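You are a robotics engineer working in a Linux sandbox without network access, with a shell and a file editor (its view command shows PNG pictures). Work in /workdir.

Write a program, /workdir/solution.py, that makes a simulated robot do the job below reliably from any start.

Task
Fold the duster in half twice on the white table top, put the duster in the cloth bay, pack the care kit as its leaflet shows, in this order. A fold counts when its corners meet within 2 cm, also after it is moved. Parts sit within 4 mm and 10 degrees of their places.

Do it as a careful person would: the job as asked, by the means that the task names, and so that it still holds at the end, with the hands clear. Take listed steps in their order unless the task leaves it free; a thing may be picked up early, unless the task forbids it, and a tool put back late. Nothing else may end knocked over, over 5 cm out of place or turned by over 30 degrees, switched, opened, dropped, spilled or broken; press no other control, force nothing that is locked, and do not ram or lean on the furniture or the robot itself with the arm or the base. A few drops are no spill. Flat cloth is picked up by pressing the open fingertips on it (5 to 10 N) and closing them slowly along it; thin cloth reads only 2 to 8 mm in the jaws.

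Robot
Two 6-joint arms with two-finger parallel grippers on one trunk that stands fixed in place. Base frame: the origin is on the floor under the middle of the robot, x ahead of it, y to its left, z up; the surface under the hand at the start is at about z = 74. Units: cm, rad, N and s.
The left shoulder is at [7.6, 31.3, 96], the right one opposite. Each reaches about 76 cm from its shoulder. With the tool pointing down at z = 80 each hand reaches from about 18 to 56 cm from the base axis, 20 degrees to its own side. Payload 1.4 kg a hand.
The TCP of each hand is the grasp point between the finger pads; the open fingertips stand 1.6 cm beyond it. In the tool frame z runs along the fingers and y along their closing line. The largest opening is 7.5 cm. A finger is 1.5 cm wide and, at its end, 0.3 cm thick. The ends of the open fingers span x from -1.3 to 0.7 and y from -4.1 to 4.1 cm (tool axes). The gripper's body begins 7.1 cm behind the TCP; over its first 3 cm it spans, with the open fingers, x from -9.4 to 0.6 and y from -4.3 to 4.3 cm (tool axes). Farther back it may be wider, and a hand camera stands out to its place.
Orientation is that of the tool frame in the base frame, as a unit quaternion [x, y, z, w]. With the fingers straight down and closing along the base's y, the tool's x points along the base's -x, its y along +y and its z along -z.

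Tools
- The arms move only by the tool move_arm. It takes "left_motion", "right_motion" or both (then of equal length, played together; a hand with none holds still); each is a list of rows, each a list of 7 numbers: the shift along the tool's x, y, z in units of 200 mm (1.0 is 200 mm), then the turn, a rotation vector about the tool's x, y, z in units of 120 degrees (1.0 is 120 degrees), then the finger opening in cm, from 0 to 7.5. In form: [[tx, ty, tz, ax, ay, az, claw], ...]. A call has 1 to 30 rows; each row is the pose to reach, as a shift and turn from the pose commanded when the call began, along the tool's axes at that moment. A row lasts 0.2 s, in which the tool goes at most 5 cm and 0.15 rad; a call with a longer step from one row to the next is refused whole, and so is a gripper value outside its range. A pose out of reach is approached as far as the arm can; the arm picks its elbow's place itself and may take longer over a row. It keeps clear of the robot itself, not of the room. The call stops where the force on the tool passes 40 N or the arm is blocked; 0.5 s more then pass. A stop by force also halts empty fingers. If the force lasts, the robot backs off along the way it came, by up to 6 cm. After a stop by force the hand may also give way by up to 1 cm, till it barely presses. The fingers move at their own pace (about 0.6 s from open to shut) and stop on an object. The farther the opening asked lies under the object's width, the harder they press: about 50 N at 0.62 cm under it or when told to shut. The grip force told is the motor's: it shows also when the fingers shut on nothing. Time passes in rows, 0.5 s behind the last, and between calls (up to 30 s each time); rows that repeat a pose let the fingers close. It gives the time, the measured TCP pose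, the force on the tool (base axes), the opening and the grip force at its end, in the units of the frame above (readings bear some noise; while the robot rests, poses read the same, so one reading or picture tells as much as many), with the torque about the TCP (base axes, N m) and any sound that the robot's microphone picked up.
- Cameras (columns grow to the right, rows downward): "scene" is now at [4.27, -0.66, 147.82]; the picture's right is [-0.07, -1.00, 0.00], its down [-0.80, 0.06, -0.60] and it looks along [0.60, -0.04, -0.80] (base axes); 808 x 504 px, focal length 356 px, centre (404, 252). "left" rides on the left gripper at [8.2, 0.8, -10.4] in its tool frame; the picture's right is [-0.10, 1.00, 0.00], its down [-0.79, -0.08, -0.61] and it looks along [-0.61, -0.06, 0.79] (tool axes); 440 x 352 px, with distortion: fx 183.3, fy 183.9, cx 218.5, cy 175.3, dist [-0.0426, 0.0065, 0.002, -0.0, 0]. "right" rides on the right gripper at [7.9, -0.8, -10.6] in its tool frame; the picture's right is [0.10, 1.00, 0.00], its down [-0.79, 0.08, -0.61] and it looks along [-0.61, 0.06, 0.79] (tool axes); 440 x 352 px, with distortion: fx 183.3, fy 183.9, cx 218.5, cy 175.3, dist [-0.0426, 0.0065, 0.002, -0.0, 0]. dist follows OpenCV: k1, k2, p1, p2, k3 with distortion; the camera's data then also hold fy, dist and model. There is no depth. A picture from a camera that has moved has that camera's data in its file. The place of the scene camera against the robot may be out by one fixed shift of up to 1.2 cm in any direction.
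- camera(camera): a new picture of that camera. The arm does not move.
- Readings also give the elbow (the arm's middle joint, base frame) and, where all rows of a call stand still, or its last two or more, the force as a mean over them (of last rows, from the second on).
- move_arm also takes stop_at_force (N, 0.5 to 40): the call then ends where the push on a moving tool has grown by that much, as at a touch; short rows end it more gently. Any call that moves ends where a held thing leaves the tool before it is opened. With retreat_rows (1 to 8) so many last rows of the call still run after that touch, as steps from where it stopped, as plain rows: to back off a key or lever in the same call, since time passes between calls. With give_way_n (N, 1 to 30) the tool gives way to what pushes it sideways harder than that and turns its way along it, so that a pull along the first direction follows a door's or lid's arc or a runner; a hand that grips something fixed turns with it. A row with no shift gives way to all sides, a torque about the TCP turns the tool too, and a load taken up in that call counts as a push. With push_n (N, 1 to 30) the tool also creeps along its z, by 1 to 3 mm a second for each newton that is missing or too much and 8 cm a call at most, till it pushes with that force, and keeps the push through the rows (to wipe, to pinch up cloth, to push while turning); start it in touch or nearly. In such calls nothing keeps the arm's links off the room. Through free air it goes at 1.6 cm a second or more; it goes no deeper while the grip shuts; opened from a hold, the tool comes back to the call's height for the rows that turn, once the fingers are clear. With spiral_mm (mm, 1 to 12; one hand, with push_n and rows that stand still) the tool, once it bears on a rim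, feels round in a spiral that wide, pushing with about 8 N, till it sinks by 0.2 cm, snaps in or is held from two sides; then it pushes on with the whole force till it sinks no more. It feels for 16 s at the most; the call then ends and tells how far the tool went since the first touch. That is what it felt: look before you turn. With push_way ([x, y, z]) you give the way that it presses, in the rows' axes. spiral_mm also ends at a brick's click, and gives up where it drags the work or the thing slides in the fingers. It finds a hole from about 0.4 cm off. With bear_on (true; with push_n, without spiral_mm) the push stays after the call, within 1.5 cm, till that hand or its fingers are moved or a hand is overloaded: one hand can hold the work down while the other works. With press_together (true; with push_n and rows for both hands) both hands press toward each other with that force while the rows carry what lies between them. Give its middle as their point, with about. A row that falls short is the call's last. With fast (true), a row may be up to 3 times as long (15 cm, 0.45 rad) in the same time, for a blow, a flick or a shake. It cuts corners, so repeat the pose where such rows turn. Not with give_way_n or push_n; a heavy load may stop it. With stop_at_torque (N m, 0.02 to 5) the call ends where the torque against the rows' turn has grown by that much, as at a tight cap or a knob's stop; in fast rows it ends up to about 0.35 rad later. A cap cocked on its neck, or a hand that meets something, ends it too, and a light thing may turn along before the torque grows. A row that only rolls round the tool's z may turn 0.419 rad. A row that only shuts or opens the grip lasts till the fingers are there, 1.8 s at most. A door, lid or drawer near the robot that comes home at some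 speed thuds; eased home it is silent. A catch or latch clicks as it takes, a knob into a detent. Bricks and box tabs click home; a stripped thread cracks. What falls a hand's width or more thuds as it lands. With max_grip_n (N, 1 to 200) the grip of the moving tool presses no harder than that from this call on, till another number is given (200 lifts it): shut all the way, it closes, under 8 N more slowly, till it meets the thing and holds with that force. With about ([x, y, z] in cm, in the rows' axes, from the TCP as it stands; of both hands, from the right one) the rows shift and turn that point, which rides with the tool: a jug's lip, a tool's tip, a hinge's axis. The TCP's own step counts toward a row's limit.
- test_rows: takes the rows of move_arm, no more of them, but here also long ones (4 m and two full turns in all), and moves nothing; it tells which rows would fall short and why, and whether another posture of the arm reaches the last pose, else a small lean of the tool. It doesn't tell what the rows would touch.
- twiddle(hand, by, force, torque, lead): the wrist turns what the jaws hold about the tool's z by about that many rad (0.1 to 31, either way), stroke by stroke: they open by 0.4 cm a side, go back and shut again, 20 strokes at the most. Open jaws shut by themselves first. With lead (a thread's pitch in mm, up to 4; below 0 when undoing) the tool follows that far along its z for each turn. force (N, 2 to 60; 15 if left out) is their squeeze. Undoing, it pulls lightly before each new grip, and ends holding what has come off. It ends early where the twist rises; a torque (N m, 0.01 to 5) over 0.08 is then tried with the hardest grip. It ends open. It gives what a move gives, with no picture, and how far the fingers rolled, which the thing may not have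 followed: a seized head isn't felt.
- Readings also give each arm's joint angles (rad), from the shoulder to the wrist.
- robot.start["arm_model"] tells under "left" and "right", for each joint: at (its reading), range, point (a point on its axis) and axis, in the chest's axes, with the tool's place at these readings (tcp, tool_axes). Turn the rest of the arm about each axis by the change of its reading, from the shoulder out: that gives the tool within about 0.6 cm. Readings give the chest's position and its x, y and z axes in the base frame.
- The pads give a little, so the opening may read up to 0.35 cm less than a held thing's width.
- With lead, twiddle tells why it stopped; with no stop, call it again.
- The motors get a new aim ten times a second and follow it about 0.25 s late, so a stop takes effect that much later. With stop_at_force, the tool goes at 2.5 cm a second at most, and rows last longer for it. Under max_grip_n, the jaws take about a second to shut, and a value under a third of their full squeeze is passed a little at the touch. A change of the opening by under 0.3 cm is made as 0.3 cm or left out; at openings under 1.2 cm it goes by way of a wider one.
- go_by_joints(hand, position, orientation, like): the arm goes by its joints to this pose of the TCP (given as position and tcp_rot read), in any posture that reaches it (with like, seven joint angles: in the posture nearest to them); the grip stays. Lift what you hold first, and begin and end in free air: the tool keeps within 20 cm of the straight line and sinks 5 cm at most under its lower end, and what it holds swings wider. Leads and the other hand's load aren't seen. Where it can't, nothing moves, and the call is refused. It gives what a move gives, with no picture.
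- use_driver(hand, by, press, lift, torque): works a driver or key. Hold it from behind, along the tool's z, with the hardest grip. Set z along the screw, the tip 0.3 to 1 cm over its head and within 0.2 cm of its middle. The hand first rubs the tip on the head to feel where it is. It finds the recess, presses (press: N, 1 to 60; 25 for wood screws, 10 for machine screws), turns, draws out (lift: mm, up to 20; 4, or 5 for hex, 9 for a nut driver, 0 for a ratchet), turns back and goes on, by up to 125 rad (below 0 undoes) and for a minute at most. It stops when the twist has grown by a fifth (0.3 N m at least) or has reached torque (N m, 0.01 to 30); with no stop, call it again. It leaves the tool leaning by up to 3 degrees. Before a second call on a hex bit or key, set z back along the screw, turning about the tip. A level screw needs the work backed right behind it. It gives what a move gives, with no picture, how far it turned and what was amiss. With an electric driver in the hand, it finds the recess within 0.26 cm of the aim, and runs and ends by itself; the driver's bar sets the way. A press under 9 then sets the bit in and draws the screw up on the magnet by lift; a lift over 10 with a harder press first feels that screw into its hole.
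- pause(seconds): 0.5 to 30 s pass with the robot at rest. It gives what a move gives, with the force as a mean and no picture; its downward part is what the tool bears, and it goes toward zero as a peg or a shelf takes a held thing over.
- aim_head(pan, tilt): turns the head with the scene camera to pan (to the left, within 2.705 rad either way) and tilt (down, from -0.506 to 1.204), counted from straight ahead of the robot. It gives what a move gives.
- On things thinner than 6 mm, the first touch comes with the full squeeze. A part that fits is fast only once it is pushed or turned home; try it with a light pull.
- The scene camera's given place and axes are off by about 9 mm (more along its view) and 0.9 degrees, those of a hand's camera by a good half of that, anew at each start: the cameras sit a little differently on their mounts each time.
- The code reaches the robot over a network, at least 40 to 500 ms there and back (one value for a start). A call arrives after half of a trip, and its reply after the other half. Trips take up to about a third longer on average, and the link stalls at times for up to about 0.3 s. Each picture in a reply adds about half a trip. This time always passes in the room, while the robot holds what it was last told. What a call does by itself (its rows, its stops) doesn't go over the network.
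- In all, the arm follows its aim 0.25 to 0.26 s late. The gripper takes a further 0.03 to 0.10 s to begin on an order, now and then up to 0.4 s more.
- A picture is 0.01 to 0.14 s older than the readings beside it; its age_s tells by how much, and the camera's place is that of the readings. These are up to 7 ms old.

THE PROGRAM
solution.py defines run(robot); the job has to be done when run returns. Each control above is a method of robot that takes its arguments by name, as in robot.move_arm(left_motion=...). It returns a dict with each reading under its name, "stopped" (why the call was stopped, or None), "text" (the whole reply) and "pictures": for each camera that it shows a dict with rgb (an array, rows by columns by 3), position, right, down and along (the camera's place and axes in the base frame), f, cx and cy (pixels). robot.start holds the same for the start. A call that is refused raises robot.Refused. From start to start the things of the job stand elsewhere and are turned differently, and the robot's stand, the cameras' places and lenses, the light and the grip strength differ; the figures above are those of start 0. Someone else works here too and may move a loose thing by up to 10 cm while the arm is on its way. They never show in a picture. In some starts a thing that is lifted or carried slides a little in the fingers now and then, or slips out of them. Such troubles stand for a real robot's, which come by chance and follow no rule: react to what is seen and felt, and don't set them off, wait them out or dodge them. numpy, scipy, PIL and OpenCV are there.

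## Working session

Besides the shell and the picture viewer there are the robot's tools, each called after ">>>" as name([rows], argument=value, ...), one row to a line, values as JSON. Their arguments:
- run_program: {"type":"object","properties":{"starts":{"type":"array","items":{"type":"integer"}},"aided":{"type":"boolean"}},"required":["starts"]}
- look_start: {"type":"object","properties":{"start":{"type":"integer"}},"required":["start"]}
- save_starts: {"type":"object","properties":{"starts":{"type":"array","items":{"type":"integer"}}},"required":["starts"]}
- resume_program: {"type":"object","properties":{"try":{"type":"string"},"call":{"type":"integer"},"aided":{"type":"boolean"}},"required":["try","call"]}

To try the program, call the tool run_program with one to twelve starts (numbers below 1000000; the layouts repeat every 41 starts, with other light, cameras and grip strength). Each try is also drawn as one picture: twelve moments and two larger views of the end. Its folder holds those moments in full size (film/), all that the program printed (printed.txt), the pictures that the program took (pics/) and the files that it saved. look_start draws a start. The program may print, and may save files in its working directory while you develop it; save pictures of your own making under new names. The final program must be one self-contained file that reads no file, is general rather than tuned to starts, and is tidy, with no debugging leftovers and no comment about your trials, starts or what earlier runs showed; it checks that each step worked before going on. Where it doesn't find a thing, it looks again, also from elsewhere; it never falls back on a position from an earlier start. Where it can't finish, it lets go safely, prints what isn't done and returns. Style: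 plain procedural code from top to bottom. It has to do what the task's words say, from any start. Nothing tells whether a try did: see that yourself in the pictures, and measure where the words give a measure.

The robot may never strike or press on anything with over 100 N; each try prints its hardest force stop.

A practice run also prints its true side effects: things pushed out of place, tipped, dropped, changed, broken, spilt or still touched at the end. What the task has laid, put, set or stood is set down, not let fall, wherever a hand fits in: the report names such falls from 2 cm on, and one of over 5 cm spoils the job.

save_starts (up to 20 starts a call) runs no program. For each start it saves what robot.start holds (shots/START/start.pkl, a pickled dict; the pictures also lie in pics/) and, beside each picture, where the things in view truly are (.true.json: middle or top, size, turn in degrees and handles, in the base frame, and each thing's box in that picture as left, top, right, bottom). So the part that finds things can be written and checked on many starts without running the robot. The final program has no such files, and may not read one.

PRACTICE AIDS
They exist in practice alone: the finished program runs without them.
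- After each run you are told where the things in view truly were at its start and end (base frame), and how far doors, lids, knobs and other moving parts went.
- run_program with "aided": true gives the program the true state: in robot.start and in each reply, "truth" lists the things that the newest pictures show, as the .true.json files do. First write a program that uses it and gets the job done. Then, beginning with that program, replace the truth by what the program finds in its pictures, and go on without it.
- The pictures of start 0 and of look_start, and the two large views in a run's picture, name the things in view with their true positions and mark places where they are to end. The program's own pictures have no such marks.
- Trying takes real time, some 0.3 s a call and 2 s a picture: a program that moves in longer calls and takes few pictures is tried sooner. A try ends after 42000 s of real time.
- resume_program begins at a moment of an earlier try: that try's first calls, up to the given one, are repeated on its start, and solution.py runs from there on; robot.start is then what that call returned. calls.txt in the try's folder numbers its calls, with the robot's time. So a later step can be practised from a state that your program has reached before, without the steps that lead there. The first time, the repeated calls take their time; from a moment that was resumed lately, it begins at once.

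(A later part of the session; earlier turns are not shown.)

```bash
cd /workdir/dev; sed -n 1,175p d_parts.py
```

```text
# ---------------------------------------------------------------- what stands where

SEEN = 0.3


def find_table(view):
    """The middle of the table top: its outline is tried round about the caddy and the duster."""
    spots = grid(S["caddy"][0][:2] + [0, 18], S["caddy"][0][:2] + [26, 46], 0.5)
    return best_pose(TABLE, [view], spots, TABLE_Z, [np.eye(3)])[1][0][:2]


def block(low, high):
    """An obstacle (pose, half sizes, is round) that is square to the base frame."""
    low, high = np.array(low, float), np.array(high, float)
    return ((low + high) / 2, np.eye(3)), (high - low) / 2, False


def obstacles(without=()):
    """Everything that a hand has to keep off, by name."""
    x, y = S["table"]
    things = {name: (pose, PARTS[name]["size"] / 2, PARTS[name]["round"]) for name, pose in S["parts"].items()}
    things["caddy"] = (raised(S["caddy"], 1.55), np.append(CADDY_HALF, 1.55), False)
    things["bay"] = (chain(S["caddy"], (np.array([BAY_X, 0, 2.0]), np.eye(3))), np.array([11.0, 11.0, 2.0]), False)
    things["plate"] = block((-20, -PLATE[1], 78), PLATE - [0.5, 0, 0.5])
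    things["leaflet"] = block((x + 8, y - 54, 70), (x + 34, y + 1, 101))
    things["next table"] = block((0, y + 61, 70), (x + 40, y + 120, 78))
    if S["duster"] is not None:
        things["duster"] = S["duster"]
    return {name: thing for name, thing in things.items() if name not in without}


def distances(points, thing):
    (p, R), half, is_round = thing
    q = (points - p) @ R
    over = np.abs(q) - half
    if is_round:
        over = np.stack([np.hypot(q[..., 0], q[..., 1]) - half[0], over[..., 2]], -1)
    return np.linalg.norm(np.maximum(over, 0), axis=-1) + np.minimum(over.max(-1), 0)


def clearance(points, things):
    return min(float(distances(points, thing).min()) for thing in things.values())


def hand_points(opening):
    """Points on the fingers, the gripper's body and its camera, in tool axes."""
    body = [[-4.4 + 5 * math.cos(a), 5 * math.sin(a), z] for a in np.arange(10) * math.pi / 5
            for z in (-7.1, -10.0, -14.0, -18.0)]
    rail = [[x, y, -7.1] for x in (0.6, -2.0, -4.5, -7.0) for y in np.linspace(-7, 7, 7)]
    camera = [[8.6 + x, y, -11.4 + z] for x in (-1.7, 1.7) for y in (-2.2, 0, 2.2) for z in (-1.7, 1.7)]
    return np.vstack([finger_points(opening, 1), finger_points(opening, -1), body, rail, camera, [[4.0, 0, -11.0]]])


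def placed(points, pose):
    return pose[0] + points @ pose[1].T


def table_spots(step, border):
    x, y = S["table"]
    return grid((max(x - 34 + border, 17), y - 59 + border), (x + 34 - border, y + 59 - border), step)


def is_upright(pose):
    return pose[1][2, 2] > 0.95


def search_part(name, views, near=None, stands=False):
    """Looks for the part in these pictures wherever nothing else is known to be. Gives its support and pose."""
    spots = table_spots(0.5, 1.5)
    if near is not None:
        spots = spots[np.linalg.norm(spots - near[:2], axis=1) < 6]
    places = np.column_stack([spots, np.full(len(spots), TABLE_Z + 1)])
    things = obstacles((name, "duster", "plate", "caddy", "bay"))
    free = np.min([distances(places, thing) - 2 * (key == "leaflet") for key, thing in things.items()], 0) > 0.3
    x, y, _ = ((places - S["caddy"][0]) @ S["caddy"][1]).T
    on_caddy = (np.abs(x) < CADDY_HALF[0]) & (np.abs(y) < CADDY_HALF[1])
    levels = [(TABLE_Z, ~on_caddy)]
    if not stands:
        levels += [(TABLE_Z + FOAM_Z, on_caddy & (x < BAY_X - BAY_HALF)), (TABLE_Z + 0.9, on_caddy & (x > BAY_X - BAY_HALF))]
    found = [(0.0, None)]
    for level, there in levels:
        for fallen in (False,) if stands else (False, True):
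            if (free & there).any():
                score, pose = find_part(name, views, spots[free & there], level, fallen)
                found.append((score - 0.04 * fallen - 0.1 * (level > TABLE_Z), pose))
    print("search", name, len(views), *["%.2f %s" % (a, b[0].round(1)) for a, b in found if b and a > 0.2], S["truth"].get(TN[name], {}).get("centre"))  # DEV
    return max(found, key=lambda pair: pair[0])


def overviews(spot, hand=None):
    """Two pictures of the spot by a hand's camera, from well above everything and from either side."""
    hand, views = hand or ("left" if spot[1] > -5 else "right"), []
    park("left" if hand == "right" else "right")
    for side in (-0.4, 0.4):
        reach = np.clip(norm(spot[:2] - BASE[hand][:2]) - 4, 24, 42)
        p = at(BASE[hand][:2] + reach * heading(bearing(hand, spot) - side / 2), 93.0)
        p[0] = max(p[0], 27.0)
        here = S["aim"][hand]
        travel({hand: [with_room(hand, raised(here, max(0.0, 93 - here[0][2]))),
                       (p, tool(bearing(hand, spot) + side, 0.1 if reach > 30 else -0.1))]})
        views.append(look(hand))
    return views


def locate(name):
    """Finds a part that is not where it was thought to be: from the head, then from close by with a hand's camera."""
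    last = S["parts"].pop(name, None)
    park("left", "right")
    views = [look("scene")]
    middle = at(S["table"] + [-10, 25], TABLE_Z)
    spots = [None, S.pop("lost at", middle if last is None else last[0]), middle, middle - [0, 35, 0],
             middle + [-14, 12, 0], S["caddy"][0], middle + [22, 10, 0]]
    for spot in spots:
        if spot is not None:
            views += overviews(spot)
        score, pose = search_part(name, views)
        if score > 0.25:
            close = overviews(pose[0])
            score, pose = search_part(name, views[:1] + close, pose[0])
            if score > 0.42:
                S["parts"][name] = pose
                return
            views += close
    raise Failed(f"the part '{name}' is not to be found")


def check_parts():
    """Looks whether the loose parts still stand where they were, and finds those again that have been moved."""
    view = look("scene")
    for name, (p, R) in list(S["parts"].items()):
        places = np.column_stack([grid(p[:2] - 1.2, p[:2] + 1.2, 0.3), np.full(81, p[2])])
        score = float(support(PARTS[name], [view], places, R).max())
        before, at_the_time = S["shown"].get(name, (0.0, p))
        S["shown"][name] = (score, p)
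        if name not in S["packed"] and score < 0.4 * before and norm(p - at_the_time) < 0.5:
            print("moved?", name, score, before)  # DEV
            del S["shown"][name]
            locate(name)


# ---------------------------------------------------------------- planning a part's move

GRIP_HEIGHT = {"pot": 5.2, "tin": 4.65, "bottle": 6.2, "cork": 6.0, **{stick: 5.7 for stick in STICKS}}


def grasp_of(name, pitch, crosswise):
    """The tool's pose in the part's frame, and how wide the part is between the fingers.
    At full stretch only the fingertips take it."""
    size, R = PARTS[name]["size"], tool(math.pi / 2 * crosswise, pitch)
    short = 0.22 * size[crosswise] * (pitch > 1.0)
    pad = at(-short * heading(math.pi / 2 * crosswise), GRIP_HEIGHT[name] - 1.0 - size[2] / 2)
    return (pad - R @ [-0.3, 0, 1.0], R), size[1 - crosswise]


def variants(name, pose):
    """The poses in which the part looks the same."""
    count = 24 if PARTS[name]["round"] else 2 if name == "cork" else 4
    ends = [pose] if PARTS[name]["round"] or is_upright(pose) else [pose, (pose[0], pose[1] @ rot([math.pi, 0, 0]))]
    return [turned(end, 2 * math.pi * k / count) for end in ends for k in range(count)]


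def tool_on(pose, grasp):
    """The tool's pose for this grasp of a part at pose, with the fingertips kept off the table."""
    held_at = chain(pose, grasp)
    return raised(held_at, max(0.0, TABLE_Z + 0.35 - placed(finger_points(2, 1), held_at)[:, 2].min()))


def behind_plate(held_at, point):
    """Whether the robot's plate hides the point from the camera of a hand at this pose."""
    eye = placed(np.array([8.0, 0, -10.5]), held_at)
    x, y, _ = eye + (point - eye) * (eye[2] - PLATE[2]) / (eye[2] - point[2])
    return eye[2] > PLATE[2] and x < PLATE[0] + 1.2 and abs(y) < PLATE[1]
```

```bash
cd /workdir/dev; sed -n 175,668p d_parts.py
```

```text
def easiest(hand, options, grasp, opening, things, limit=math.inf):
    """Of (cost, part's pose) options the cheapest at which the hand can hold the part, clear of everything."""
    ranked = []
    for cost, pose in options:
        held_at = tool_on(pose, grasp)
        q = motor_joints(hand, *held_at)
        spare = min((q - LOW).min(), (HIGH - q).min())
        if spare > 0.04 and abs(held_at[1][2, 1]) < 0.15:
            ranked.append((cost + 0.25 * abs(q[5]) + 0.3 * abs(q[4]) + 2 * max(0.0, 0.3 - spare), pose, held_at))
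    best, points = None, hand_points(opening)
    for cost, pose, held_at in sorted(ranked, key=lambda entry: entry[0]):
        if cost >= limit:
            break
        cloud = placed(points, held_at)
        room = min(clearance(cloud, things), cloud[:, 2].min() - TABLE_Z + 0.5)
        cost += 0.8 * max(0.0, 1.5 - room)
        cost += 0.4 * behind_plate(held_at, pose[0] - 2 * UP)
        if room > 0.3 and cost < limit and has_room(hand, held_at):
            best, limit = (cost, pose), cost
    return best


def plan_move(hand, name, goals, pitches, without=()):
    """The best way for a hand to take the part and set it at one of the (cost, pose) goals, or None."""
    things, best = obstacles((name, "duster", *without)), None
    starts = [(0.0, pose) for pose in variants(name, S["parts"][name])]
    if PARTS[name]["round"] and is_upright(starts[0][1]):
        starts.append((0.0, (starts[0][1][0], rot([0, 0, bearing(hand, starts[0][1][0])]))))
    for pitch in sorted(np.radians(pitches), key=abs):
        for crosswise in (0, 1) if name == "cork" else (0,):
            grasp, width = grasp_of(name, pitch, crosswise)
            limit = (best["cost"] if best else math.inf) - abs(pitch)
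            start = easiest(hand, starts, grasp, min(width + 2.0, OPEN), things, limit)
            goal = start and easiest(hand, goals, grasp, width + 0.8, things, limit - start[0])
            if goal:
                best = {"hand": hand, "name": name, "cost": abs(pitch) + start[0] + goal[0], "grasp": grasp,
                        "width": width, "start": start[1], "goal": goal[1], "pitch": pitch}
    return best


def standing_places(name, hand, wanted, allowed):
    """(cost, pose) for standing the part on free table at one of the allowed spots, cheaper near wanted."""
    spots = table_spots(2.0, 5.5)
    spots = spots[allowed(spots) & (spots[:, 0] > 27) & (np.linalg.norm(spots - BASE[hand][:2], axis=1) < 56)]
    places = np.column_stack([spots, np.full(len(spots), TABLE_Z + 2)])
    room = np.min([distances(places, thing) for thing in obstacles((name,)).values()], 0) - PARTS[name]["size"][0] / 2
    costs = np.where(room > 2.5, 0.06 * np.linalg.norm(spots - wanted, axis=1) + 0.3 * np.maximum(0, 6 - room), np.inf)
    order = [i for i in np.argsort(costs) if np.isfinite(costs[i])]
    z = TABLE_Z + PARTS[name]["size"][2] / 2
    return [(costs[i], (at(spots[i], z), rot([0, 0, bearing(hand, spots[i]) + turn])))
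            for i in order[:10] + order[10::12] for turn in (0, 0.75, -0.75, math.pi / 2, -math.pi / 2)]


# ---------------------------------------------------------------- moving a part

def way_over(hand, goal, load=None):
    """The hand's way to goal: empty over the top of everything, with a load (its points) as low as is safe."""
    points, things = hand_points(S["grip"][hand]), obstacles()
    points = points if load is None else np.vstack([points, load])
    ends = (S["aim"][hand], goal)
    for level in np.arange(TABLE_Z + (13 if load is None else 2.5), TABLE_Z + 15, 1.5):
        way = [raised(pose, max(0.0, level - placed(points, pose)[:, 2].min())) for pose in ends]
        way[1:1] = [(at([30, pose[0][1]], pose[0][2]), pose[1]) for pose in way
                    if pose[0][0] < 29 and abs(pose[0][1]) < 48 and norm(goal[0][:2] - ends[0][0][:2]) > 6]
        frames = frames_along({hand: way}, 2.0)[len(frames_along({hand: way[:1]}, 2.0)):]
        if all(clearance(placed(points, frame[hand][:2]), things) > 1.4 for frame in frames):
            break
    return [raised(ends[0], 1.0), with_room(hand, way[0]), *way[1:-1], with_room(hand, way[-1]), goal]


def go_over(hand, goal, load=None):
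    return travel({hand: way_over(hand, goal, load)})


def settle(hand, goal, step=2.0):
    """Moves to goal and takes up once what the soft joints leave between the command and the pose."""
    whole = straight(hand, *goal, step=step)
    behind = goal[0] - S["pose"][hand][0]
    if whole and 0.12 < norm(behind) < 1.0:
        whole = straight(hand, goal[0] + behind, goal[1])
    return whole


def closer_look(name, view, pose, radius):
    """The part's pose in a hand's picture if it still rests the same way near pose, or is hidden there; else None."""
    shape = PARTS[name]
    if behind_plate(view["tool"], pose[0]):
        return pose
    turns = [0.0] if shape["round"] and is_upright(pose) else np.arange(-0.3, 0.31, 0.15)
    score, found = best_pose(shape, [view], grid(pose[0][:2] - radius, pose[0][:2] + radius, 0.2), pose[0][2],
                             [rot([0, 0, turn]) @ pose[1] for turn in turns], shaded=True)
    keep(view, name + "_look", shapes=[(shape, found)] if found else [])  # DEV
    print("look", name, "%.2f" % score, found and found[0] - pose[0], S["truth"].get(TN[name], {}).get("centre"))  # DEV
    return found if score > SEEN else None


def take(plan):
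    """Grips the part as planned. Gives its pose in the tool's frame, or None if it was not there or not gripped."""
    hand, name, grasp, pose = plan["hand"], plan["name"], plan["grasp"], plan["start"]
    S["grip"][hand] = min(plan["width"] + 2.0, OPEN)
    top = placed(PARTS[name]["edges"][0], pose)[:, 2].max()
    above = top + 1.0 - placed(finger_points(2, 1), tool_on(pose, grasp))[:, 2].min()
    if not go_over(hand, raised(tool_on(pose, grasp), above)):
        return None
    for radius, height in ((1.6, above), (0.6, 0.0)):
        seen = closer_look(name, look(hand), pose, radius)
        if seen is None:
            straight(hand, *raised(S["aim"][hand], above - height))
            return None
        pose = S["parts"][name] = seen
        goal = tool_on(pose, grasp)
        if height and norm(goal[0][:2] - S["pose"][hand][0][:2]) > 0.3:
            straight(hand, *raised(goal, height))
        if (height or norm(goal[0] - S["pose"][hand][0]) > 0.15) and not settle(hand, goal):
            straight(hand, *raised(S["aim"][hand], above))
            return None
    set_grip([hand], [plan["width"] + 0.8, plan["width"] + 0.3, 0.0, 0.0])
    st(hand, "gripped")  # DEV
    if not holds(plan):
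        let_go_of(plan)
        return None
    view = look(hand)
    return in_hand(plan, view, centred(name, chain(inverse(view["tool"]), pose)))


def centred(name, held):
    """The part's pose in the tool's frame once the pads have centred and squared it."""
    p, R = held
    closing = R[1] * [1, 1, 0] if PARTS[name]["round"] else np.round(R[1])
    return p * [1, 0, 1], rot(np.cross(R @ unit(closing), [0, 1, 0])) @ R


def holds(plan):
    return abs(gap(plan["hand"]) - plan["width"]) < 0.7


def let_go_of(plan, by=1.6):
    """Opens the fingers and lifts them clear of the part."""
    hand = plan["hand"]
    set_grip([hand], [min(plan["width"] + extra, OPEN) for extra in (0.3, by, by)])
    travel({hand: [raised(S["aim"][hand], 4.0 if plan["name"] != "bottle" else 8.0)]}, step=2.0)


def in_hand(plan, view, held):
    """The part's pose in the tool's frame as this picture shows it; it can slide or swing between the pads."""
    shape, down = PARTS[plan["name"]], -view["tool"][1][2] * [1, 0, 1]
    views = [dict(unhidden(view, placed(held[0], view["tool"])), pose=S["fix"][plan["hand"]]["mount"])]
    slides = np.array([down * slide + [x, 0, 0] for x, slide in grid((-0.15, 0.0), (0.15, 1.8), 0.15)])
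    best = (float(support(shape, views, held[0][None], held[1], shaded=True)[0]) + 0.08, held)
    for swing in (0.0, -0.06, 0.06, -0.13, 0.13, -0.22, 0.22):
        p, R = chain((TIP / 2, rot([0, swing, 0])), (held[0] - TIP / 2, held[1]))
        scores = support(shape, views, p + slides, R, shaded=True) - 0.1 * np.linalg.norm(slides, axis=1)
        p, R = fit_pose(shape, views, (p + slides[scores.argmax()], R), [0.06, 0.02, 0.1, 0, 0.02, 0.005], (2, 1.5))
        score = support(shape, views, p[None], R, shaded=True)[0] - 0.12 * norm(p - held[0]) - 0.6 * abs(swing)
        best = max(best, (float(score), (p, R)), key=lambda pair: pair[0])
    print("in hand", "%.2f" % best[0], held[0], best[1][0] - held[0], np.degrees(rotvec(best[1][1] @ held[1].T)))  # DEV
    return best[1]


def carry(plan, held, goal):
    """Carries the part till it is at the pose goal. Tells whether it is still in the hand."""
    hand, name = plan["hand"], plan["name"]
    S["parts"].pop(name, None)
    load = placed(PARTS[name]["edges"][0][::4], held)
    for _ in range(2):
        if go_over(hand, chain(goal, inverse(held)), load) and holds(plan):
            return True
        if not holds(plan):
            break
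    S["lost at"] = S["pose"][hand][0]
    return False


def stand(plan, held):
    """Carries the part to its goal on the table and sets it down."""
    hand, name, goal = plan["hand"], plan["name"], plan["goal"]
    if not carry(plan, held, raised(goal, 2.0)):
        return False
    held = in_hand(plan, look(hand), held)
    travel({hand: [chain(raised(goal, height), inverse(held)) for height in (1.0, 0.4, 0.0, -0.3)]}, step=1.0)
    st(hand, "stood")  # DEV
    S["parts"][name] = (at(chain(S["pose"][hand], held)[0], goal[0][2]), goal[1])
    let_go_of(plan)
    return True


def shift_part(hand, name, wanted, allowed):
    """Stands the part elsewhere, first moving a part that is in the way. Tells whether there was a way to try."""
    pitches = (-45, -30, -15, 0, 10, 20, 30, 40, 48, 53, 57, 58.5, 63)
    goals = standing_places(name, hand, wanted, allowed)
    plan = plan_move(hand, name, goals, pitches)
    loose = [other for other in S["parts"] if other != name and other not in S["packed"]]
    unhindered = plan or plan_move(hand, name, goals, pitches, loose)
    if plan is None and unhindered:
        cloud, spot = placed(hand_points(OPEN), tool_on(unhindered["start"], unhindered["grasp"])), S["parts"][name][0]
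        for other in sorted(loose, key=lambda other: distances(cloud, obstacles()[other]).min())[:3]:
            goals = standing_places(other, hand, S["table"] + [-15, 48], lambda spots: (
                np.linalg.norm(spots[:, None] - cloud[::8, :2], axis=2).min(1) > 8) & (spots[:, 1] > spot[1]))
            plan = plan or plan_move(hand, other, goals, pitches)
    if plan is None:
        return False
    if hand == "left" and S["aim"]["right"][0][1] > -25 or hand == "right" and S["aim"]["left"][0][1] < 45:
        park("left" if hand == "right" else "right")
    print("shift", hand, plan["name"], "pitch %.0f cost %.2f" % (np.degrees(plan["pitch"]), plan["cost"]), plan["start"][0], plan["goal"][0])  # DEV
    held = take(plan)
    if held is None or not stand(plan, held):
        put_back(plan, held) if held is not None and holds(plan) else locate(plan["name"])
    return True


# ---------------------------------------------------------------- packing

POCKET_PITCHES = (0, 5, 10, 15, 20, -8, -15)
LAST_BIT = 1.05


def pocket_pose(name):
    x, y = ROUND_POCKETS[name][:2] if name in ROUND_POCKETS else (FRONT_ROW_X, S["stick pockets"].get(name, 0.0))
    seat = np.array([x, y, FLOOR_Z + PARTS[name]["size"][2] / 2])
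    return chain(S["caddy"], (seat, rot([0, 0, math.pi / 2])))


def pocket_goals(name):
    """The part's poses in its pocket; for want of room it may be let go to slide down the last bit by itself."""
    return [(0.5 * short, raised(pose, short)) for pose in variants(name, pocket_pose(name))
            for short in ((0.0, LAST_BIT) if name in STICKS else (0.0,))]


def pockets_in_reach(shift):
    """Whether, with the caddy shifted so, the right hand could set each part in next to the earlier ones."""
    actual = {key: S[key] for key in ("caddy", "parts")}
    S.update(caddy=(S["caddy"][0] + at(shift, 0), S["caddy"][1]), parts={})
    for name in PARTS:
        grasps = (grasp_of(name, pitch, crosswise) for pitch in np.radians(POCKET_PITCHES)
                  for crosswise in ((0, 1) if name == "cork" else (0,)))
        if not any(easiest("right", pocket_goals(name), grasp, width + 0.8, obstacles()) for grasp, width in grasps):
            print("pocket out of reach", name, shift)  # DEV
            break
        S["parts"][name] = pocket_pose(name)
    all_in = len(S["parts"]) == len(PARTS)
    S.update(actual)
    return all_in


def locate_caddy():
    """Finds the caddy anew; the packed parts have gone along with it."""
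    park("right")
    views = [look("scene")]
    score, pose = find_caddy(views)
    if score < SEEN or norm(pose[0] - S["caddy"][0]) > 0.5:
        spot = (S["caddy"] if score < SEEN else pose)[0]
        score, pose = find_caddy(views + overviews(spot, "right"))
        if score < SEEN:
            raise Failed("the caddy is not to be found")
        S["caddy"] = pose
        S["parts"].update({name: pocket_pose(name) for name in S["packed"]})
    print("caddy", score, pose[0], np.degrees(rotvec(pose[1])[2]), S["truth"].get("care kit caddy", {}).get("centre"))  # DEV


def push_caddy(wall, towards, yaw, pitch, distance):
    """Pushes on a point of the caddy's wall with both open fingertips; wall, towards and yaw are in its frame."""
    R, way = S["caddy"][1] @ tool(yaw, pitch), S["caddy"][1] @ at(heading(towards), 0)
    fingers = finger_points(OPEN, 1)[:16] @ R.T
    touch = placed(at(wall, 1.4), S["caddy"]) - way * (fingers @ way).max() - UP * fingers[:, 2].min()
    S["grip"]["right"] = OPEN
    if go_over("right", (touch - 1.2 * way + UP * 4, R)):
        straight("right", touch - 1.2 * way, step=1.5)
        straight("right", touch + way * distance, step=0.6)
        behind = float((S["aim"]["right"][0] - S["pose"]["right"][0]) @ way)
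        straight("right", touch + way * (distance + min(behind + 0.2, 2.2)), step=0.4, rest=1)
        st("right", "pushed")  # DEV
        straight("right", S["pose"]["right"][0] - 1.3 * way, step=1.0)
    locate_caddy()


def slide_caddy_sideways(y):
    for _ in range(3):
        by = y - S["caddy"][0][1]
        if abs(by) > 1.2:
            side = math.copysign(1, by)
            push_caddy((0, -side * CADDY_HALF[1]), side * math.pi / 2, -math.pi / 2, 0.0 if by > 0 else 0.6, abs(by))


def bring_pockets_in_reach():
    """Where the front pockets lie too close to the robot, pushes the empty caddy a little way off."""
    shifts = [(0, 0), (1.5, 0), (3, 0)] + [(3, -aside) for aside in (2.5, 5, 7.5, 10, 12.5)]
    ahead, aside = next((shift for shift in shifts if pockets_in_reach(np.array(shift) - [0.7, 0])), shifts[-1])
    print("shift caddy", ahead, aside)  # DEV
    slide_caddy_sideways(S["caddy"][0][1] + aside)
    if ahead:
        push_caddy((BAY_X + BAY_HALF, 0), 0.0, 0.0, 0.6, ahead)


def read_labels(views):
    """Which stick belongs in which pocket, from the colours of the labels in front of the pockets."""
    spots = placed(np.array([[LABEL_X, y, FOAM_Z] for y in STICK_POCKETS_Y]), S["caddy"])
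    votes = np.zeros((4, 4))
    for view in views:
        pixels = project(view, spots)
        votes += [sample(likeness(view, stick), pixels) * sample(view["free"], pixels, 0) for stick in STICKS]
    print("labels", votes)  # DEV
    return {STICKS[i]: STICK_POCKETS_Y[j] for i, j in zip(*linear_sum_assignment(-votes))}


def leaving_out(view, clouds):
    """The same picture without what these clouds of points cover."""
    covered = np.zeros_like(view["free"])
    for points in clouds:
        ahead = points[(points - view["pose"][0]) @ view["pose"][1][:, 2] > 1.0]
        if len(ahead):
            cv2.fillPoly(covered, [cv2.convexHull(np.int32(project(view, ahead) + 0.5))], 1)
    return dict(view, free=view["free"] * (1 - cv2.dilate(covered, np.ones((7, 7), np.uint8))))


def above_foam(name):
    return upper_part(PARTS[name], FOAM_Z - FLOOR_Z - PARTS[name]["size"][2] / 2 - 0.1)


def packed_clouds():
    return [placed(above_foam(name)["edges"][0], S["parts"][name]) for name in S["packed"]]


def unhidden(view, point):
    """The same picture without the packed parts that stand nearer to the camera than this point."""
    eye = view["pose"][0][:2]
    return leaving_out(view, [cloud for cloud in packed_clouds() if norm(cloud.mean(0)[:2] - eye) < norm(point[:2] - eye) - 1])


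def caddy_from(view):
    """The caddy's pose as this close picture shows it, or None if it is no longer there."""
    pose = fit_pose(CADDY, [view], S["caddy"], [0.5, 0.5, 0.2, 0.004, 0.004, 0.015], (7, 4, 2, 1.5))
    score = support(CADDY, [view], pose[0][None], pose[1], shaded=True)[0]
    print("caddy_from %.2f" % score)  # DEV
    return pose if score > 0.2 else None


def height_in_pocket(name, view):
    """How far above its seat the picture shows the part in its pocket, or None if it is not there."""
    view = unhidden(view, pocket_pose(name)[0])
    p, R = chain(caddy_from(leaving_out(view, packed_clouds())) or S["caddy"], chain(inverse(S["caddy"]), pocket_pose(name)))
    heights = np.arange(-0.3, 3.0, 0.15)
    scores = np.max([support(above_foam(name), [view], p + [x, y, 0] + heights[:, None] * UP, R, shaded=True)
                     for x, y in grid((-0.1, -0.1), (0.1, 0.1), 0.1)], 0) - 0.05 * np.maximum(heights - 0.3, 0)
    print("in pocket", name, "%.2f at %.2f" % (scores.max(), heights[scores.argmax()]), "low %.2f" % scores[:6].max())  # DEV
    keep(view, name + "_in", shapes=[(above_foam(name), (p + heights[scores.argmax()] * UP, R))])  # DEV
    return heights[scores.argmax()] if scores.max() > 0.15 else None


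# The way of a part's lowest corner into the pocket's corner: two shifts, the height over the foam, the share of tilt.
ENTRY = [(-0.25, -0.25, 0.7, 1), (-0.25, -0.25, 0.3, 1), (-0.25, -0.25, 0.0, 1), (-0.25, -0.25, -0.3, 1), (-0.25, -0.25, -0.5, 1),
         (0.0, -0.25, -0.55, 1), (0.3, -0.25, -0.55, 1), (0.6, -0.2, -0.55, 1), (0.45, 0.1, -0.6, 1),
         (0.35, 0.4, -0.6, 1), (0.3, 0.65, -0.65, 1), (0.3, 0.45, -0.8, 0.9), (0.3, 0.3, -1.0, 0.7),
         (0.2, 0.2, -1.2, 0.45), (0.1, 0.1, -1.4, 0.2), (0, 0, -1.6, 0), (0, 0, -1.6, 0)]


def entry_way(name, goal, lean):
    """The part's poses on the way into the pocket: tilted towards lean, its low corner is guided by the walls."""
    size = PARTS[name]["size"]
    corner = at(lean * size[:2] * (0.35 if PARTS[name]["round"] else 0.5), -size[2] / 2)
    tilt = np.cross(UP, at(lean * np.maximum(0.28 / size[:2], 0.05), 0))
    return [chain(goal, (corner + at(lean * [a, b], FOAM_Z - FLOOR_Z + height) - rot(tilt * share) @ corner,
                         rot(tilt * share))) for a, b, height, share in ENTRY]


def leans_for(plan, held, goal):
    """The sides towards which the hand has room to tilt the part, the best first."""
    hand, things, ranked = plan["hand"], obstacles((plan["name"],)), []
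    for lean in np.array([(1, 1), (-1, -1), (1, -1), (-1, 1)]):
        way = [chain(pose, inverse(held)) for pose in entry_way(plan["name"], goal, lean)[::3]]
        room = min(clearance(placed(hand_points(plan["width"]), pose), things) for pose in way)
        if room > 0.2 and min(margin(hand, *pose) for pose in way) > 0.02 and accepted({hand: way[:4]}):
            ranked.append((-min(room, 1.0), len(ranked), lean))
    print("leans", ranked)  # DEV
    return [lean for _, _, lean in sorted(ranked)] or [np.zeros(2)]


def line_up(plan, held, seat, lean):
    """Brings the part to the start of its way in by the hand's camera. Gives the tool's way and the part's hold."""
    hand, name = plan["hand"], plan["name"]
    held = in_hand(plan, look(hand), held)
    for _ in range(4):
        view = look(hand)
        caddy = caddy_from(leaving_out(view, packed_clouds() + [placed(PARTS[name]["edges"][0], chain(view["tool"], held))]))
        if caddy is None:
            return None, held
        way = [chain(pose, inverse(held)) for pose in entry_way(name, chain(caddy, seat), lean)]
        off = np.append(way[0][0] - view["tool"][0], rotvec(way[0][1] @ view["tool"][1].T))
        keep(view, name + "_servo", shapes=[(CADDY, caddy), (PARTS[name], chain(view["tool"], held))], k=2)  # DEV
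        T = S["truth"]  # DEV
        if TN[name] in T and "care kit caddy" in T:  # DEV
            print("servo", name, off[:3], np.degrees(off[3:]), "caddy", caddy[0] - S["caddy"][0], "err", np.array(T[TN[name]]["centre"]) - T["care kit caddy"]["centre"] + [0, 0, 1.7] - chain(view["tool"], held)[0] + caddy[0], T["care kit caddy"]["centre"])  # DEV
        if norm(off[:3] * [1, 1, 0.5]) < 0.18 and norm(off[3:]) < 0.025:
            break
        straight(hand, *nudged(S["aim"][hand], off))
    return way, held


def insert(plan, held):
    """Carries the part over its pocket and sets it in. Tells whether it is in; if not, it may still be held."""
    hand, name, depth = plan["hand"], plan["name"], FOAM_Z - FLOOR_Z
    goal = (pocket_pose(name)[0], plan["goal"][1])
    seat, rest = chain(inverse(S["caddy"]), goal), LAST_BIT - (plan["goal"][0] - goal[0])[2]
    if not carry(plan, held, raised(goal, depth + 1.6)):
        return False
    for lean in (leans_for(plan, held, goal) * 6)[:6]:
        way, held = line_up(plan, held, seat, lean)
        if way is None:
            break
        lag = 0.5 * (S["aim"][hand][0] - S["pose"][hand][0])
        play(rows_through([{hand: (p + lag, R, 0.0)} for p, R in way[1:]]))
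        above = S["pose"][hand][0][2] - way[-1][0][2]
        st(hand, "entered %s %.2f" % (lean, above))  # DEV
        if holds(plan) and above < 0.7:
            if rest > 0.5:
                straight(hand, *raised(S["aim"][hand], -rest - 0.45), step=0.5, rest=1)
                st(hand, "home %.2f" % (S["pose"][hand][0][2] - way[-1][0][2] + rest))  # DEV
            let_go_of(plan, 0.9)
            return True
        if not holds(plan):
            S["lost at"] = S["pose"][hand][0]
            break
        straight(hand, *raised(way[-1], 3.2))
    return False


def put_back(plan, held):
    """Stands a part that could not be brought to its goal on free table."""
    hand, name = plan["hand"], plan["name"]
    goals = standing_places(name, hand, S["pose"][hand][0][:2], lambda spots: spots[:, 1] > S["caddy"][0][1])
    choice = easiest(hand, goals, plan["grasp"], plan["width"] + 0.8, obstacles((name,)))
    if choice is None or not stand(dict(plan, goal=choice[1]), held):
        if holds(plan):
            raise Failed(f"there is no way to set the part '{name}' down")
        locate(name)


def handy(spots):
    """Which of these spots the right hand reaches with its fingers straight down."""
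    return (np.linalg.norm(spots - BASE["right"][:2], axis=1) < 46) & (spots[:, 1] > S["caddy"][0][1])


def pack(name):
    """Gets the part into its pocket; the left hand first passes it over where the right one cannot reach it."""
    relay = np.array([max(30.0, S["table"][0] - 27), -8.0])
    for _ in range(10):
        park("left")
        if S["aim"]["right"][0][1] > S["caddy"][0][1] + 12:
            park("right")
        check_parts()
        plan = plan_move("right", name, pocket_goals(name), POCKET_PITCHES)
        if plan is None:
            hands = ("left", "right") if S["parts"][name][0][1] > 3 else ("right", "left")
            if not any(shift_part(hand, name, relay - [0, 8 * (hand == "right")], handy) for hand in hands):
                locate(name)
            continue
        print("insert", name, "pitch %.0f cost %.2f" % (np.degrees(plan["pitch"]), plan["cost"]), plan["start"][0], np.degrees(angle_of(-chain(plan["goal"], plan["grasp"])[1][:, 0])).round(), plan["goal"][0][2] - pocket_pose(name)[0][2])  # DEV
        held = take(plan)
        if held is not None and insert(plan, held):
            height = height_in_pocket(name, look("right"))
            if height is None:
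                heights = [height_in_pocket(name, view) for view in overviews(pocket_pose(name)[0], "right")]
                height = min((height for height in heights if height is not None), default=None)
            S["parts"][name] = raised(pocket_pose(name), height or 0.0)
            if height is not None and height < 0.7:
                S["parts"][name] = pocket_pose(name)
                S["packed"].append(name)
                return
            if height is None:
                locate(name)
        elif held is not None and holds(plan):
            put_back(plan, held)
            locate_caddy()
        else:
            locate(name)
    raise Failed(f"the part '{name}' is not in its pocket")


def survey_things(views):
    """Finds the caddy, the table and the parts in the survey's pictures."""
    views = [studied(view) for view in views]
    score, S["caddy"] = find_caddy([view for view in views if view["name"] != "left"])
    if score < SEEN:
        raise Failed("the caddy is not to be found")
    S.update(table=find_table(views[0]), parts={}, packed=[], shown={}, duster=None)
    S["stick pockets"] = read_labels([view for view in views if view["name"] == "right"])
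    print("caddy", score, S["caddy"][0], "table", S["table"], S["stick pockets"])  # DEV
    for name in PARTS:
        score, pose = search_part(name, [view for view in views if view["name"] != "right"], stands=True)
        if score > SEEN:
            S["parts"][name] = pose
        if score < 0.45:
            locate(name)
```

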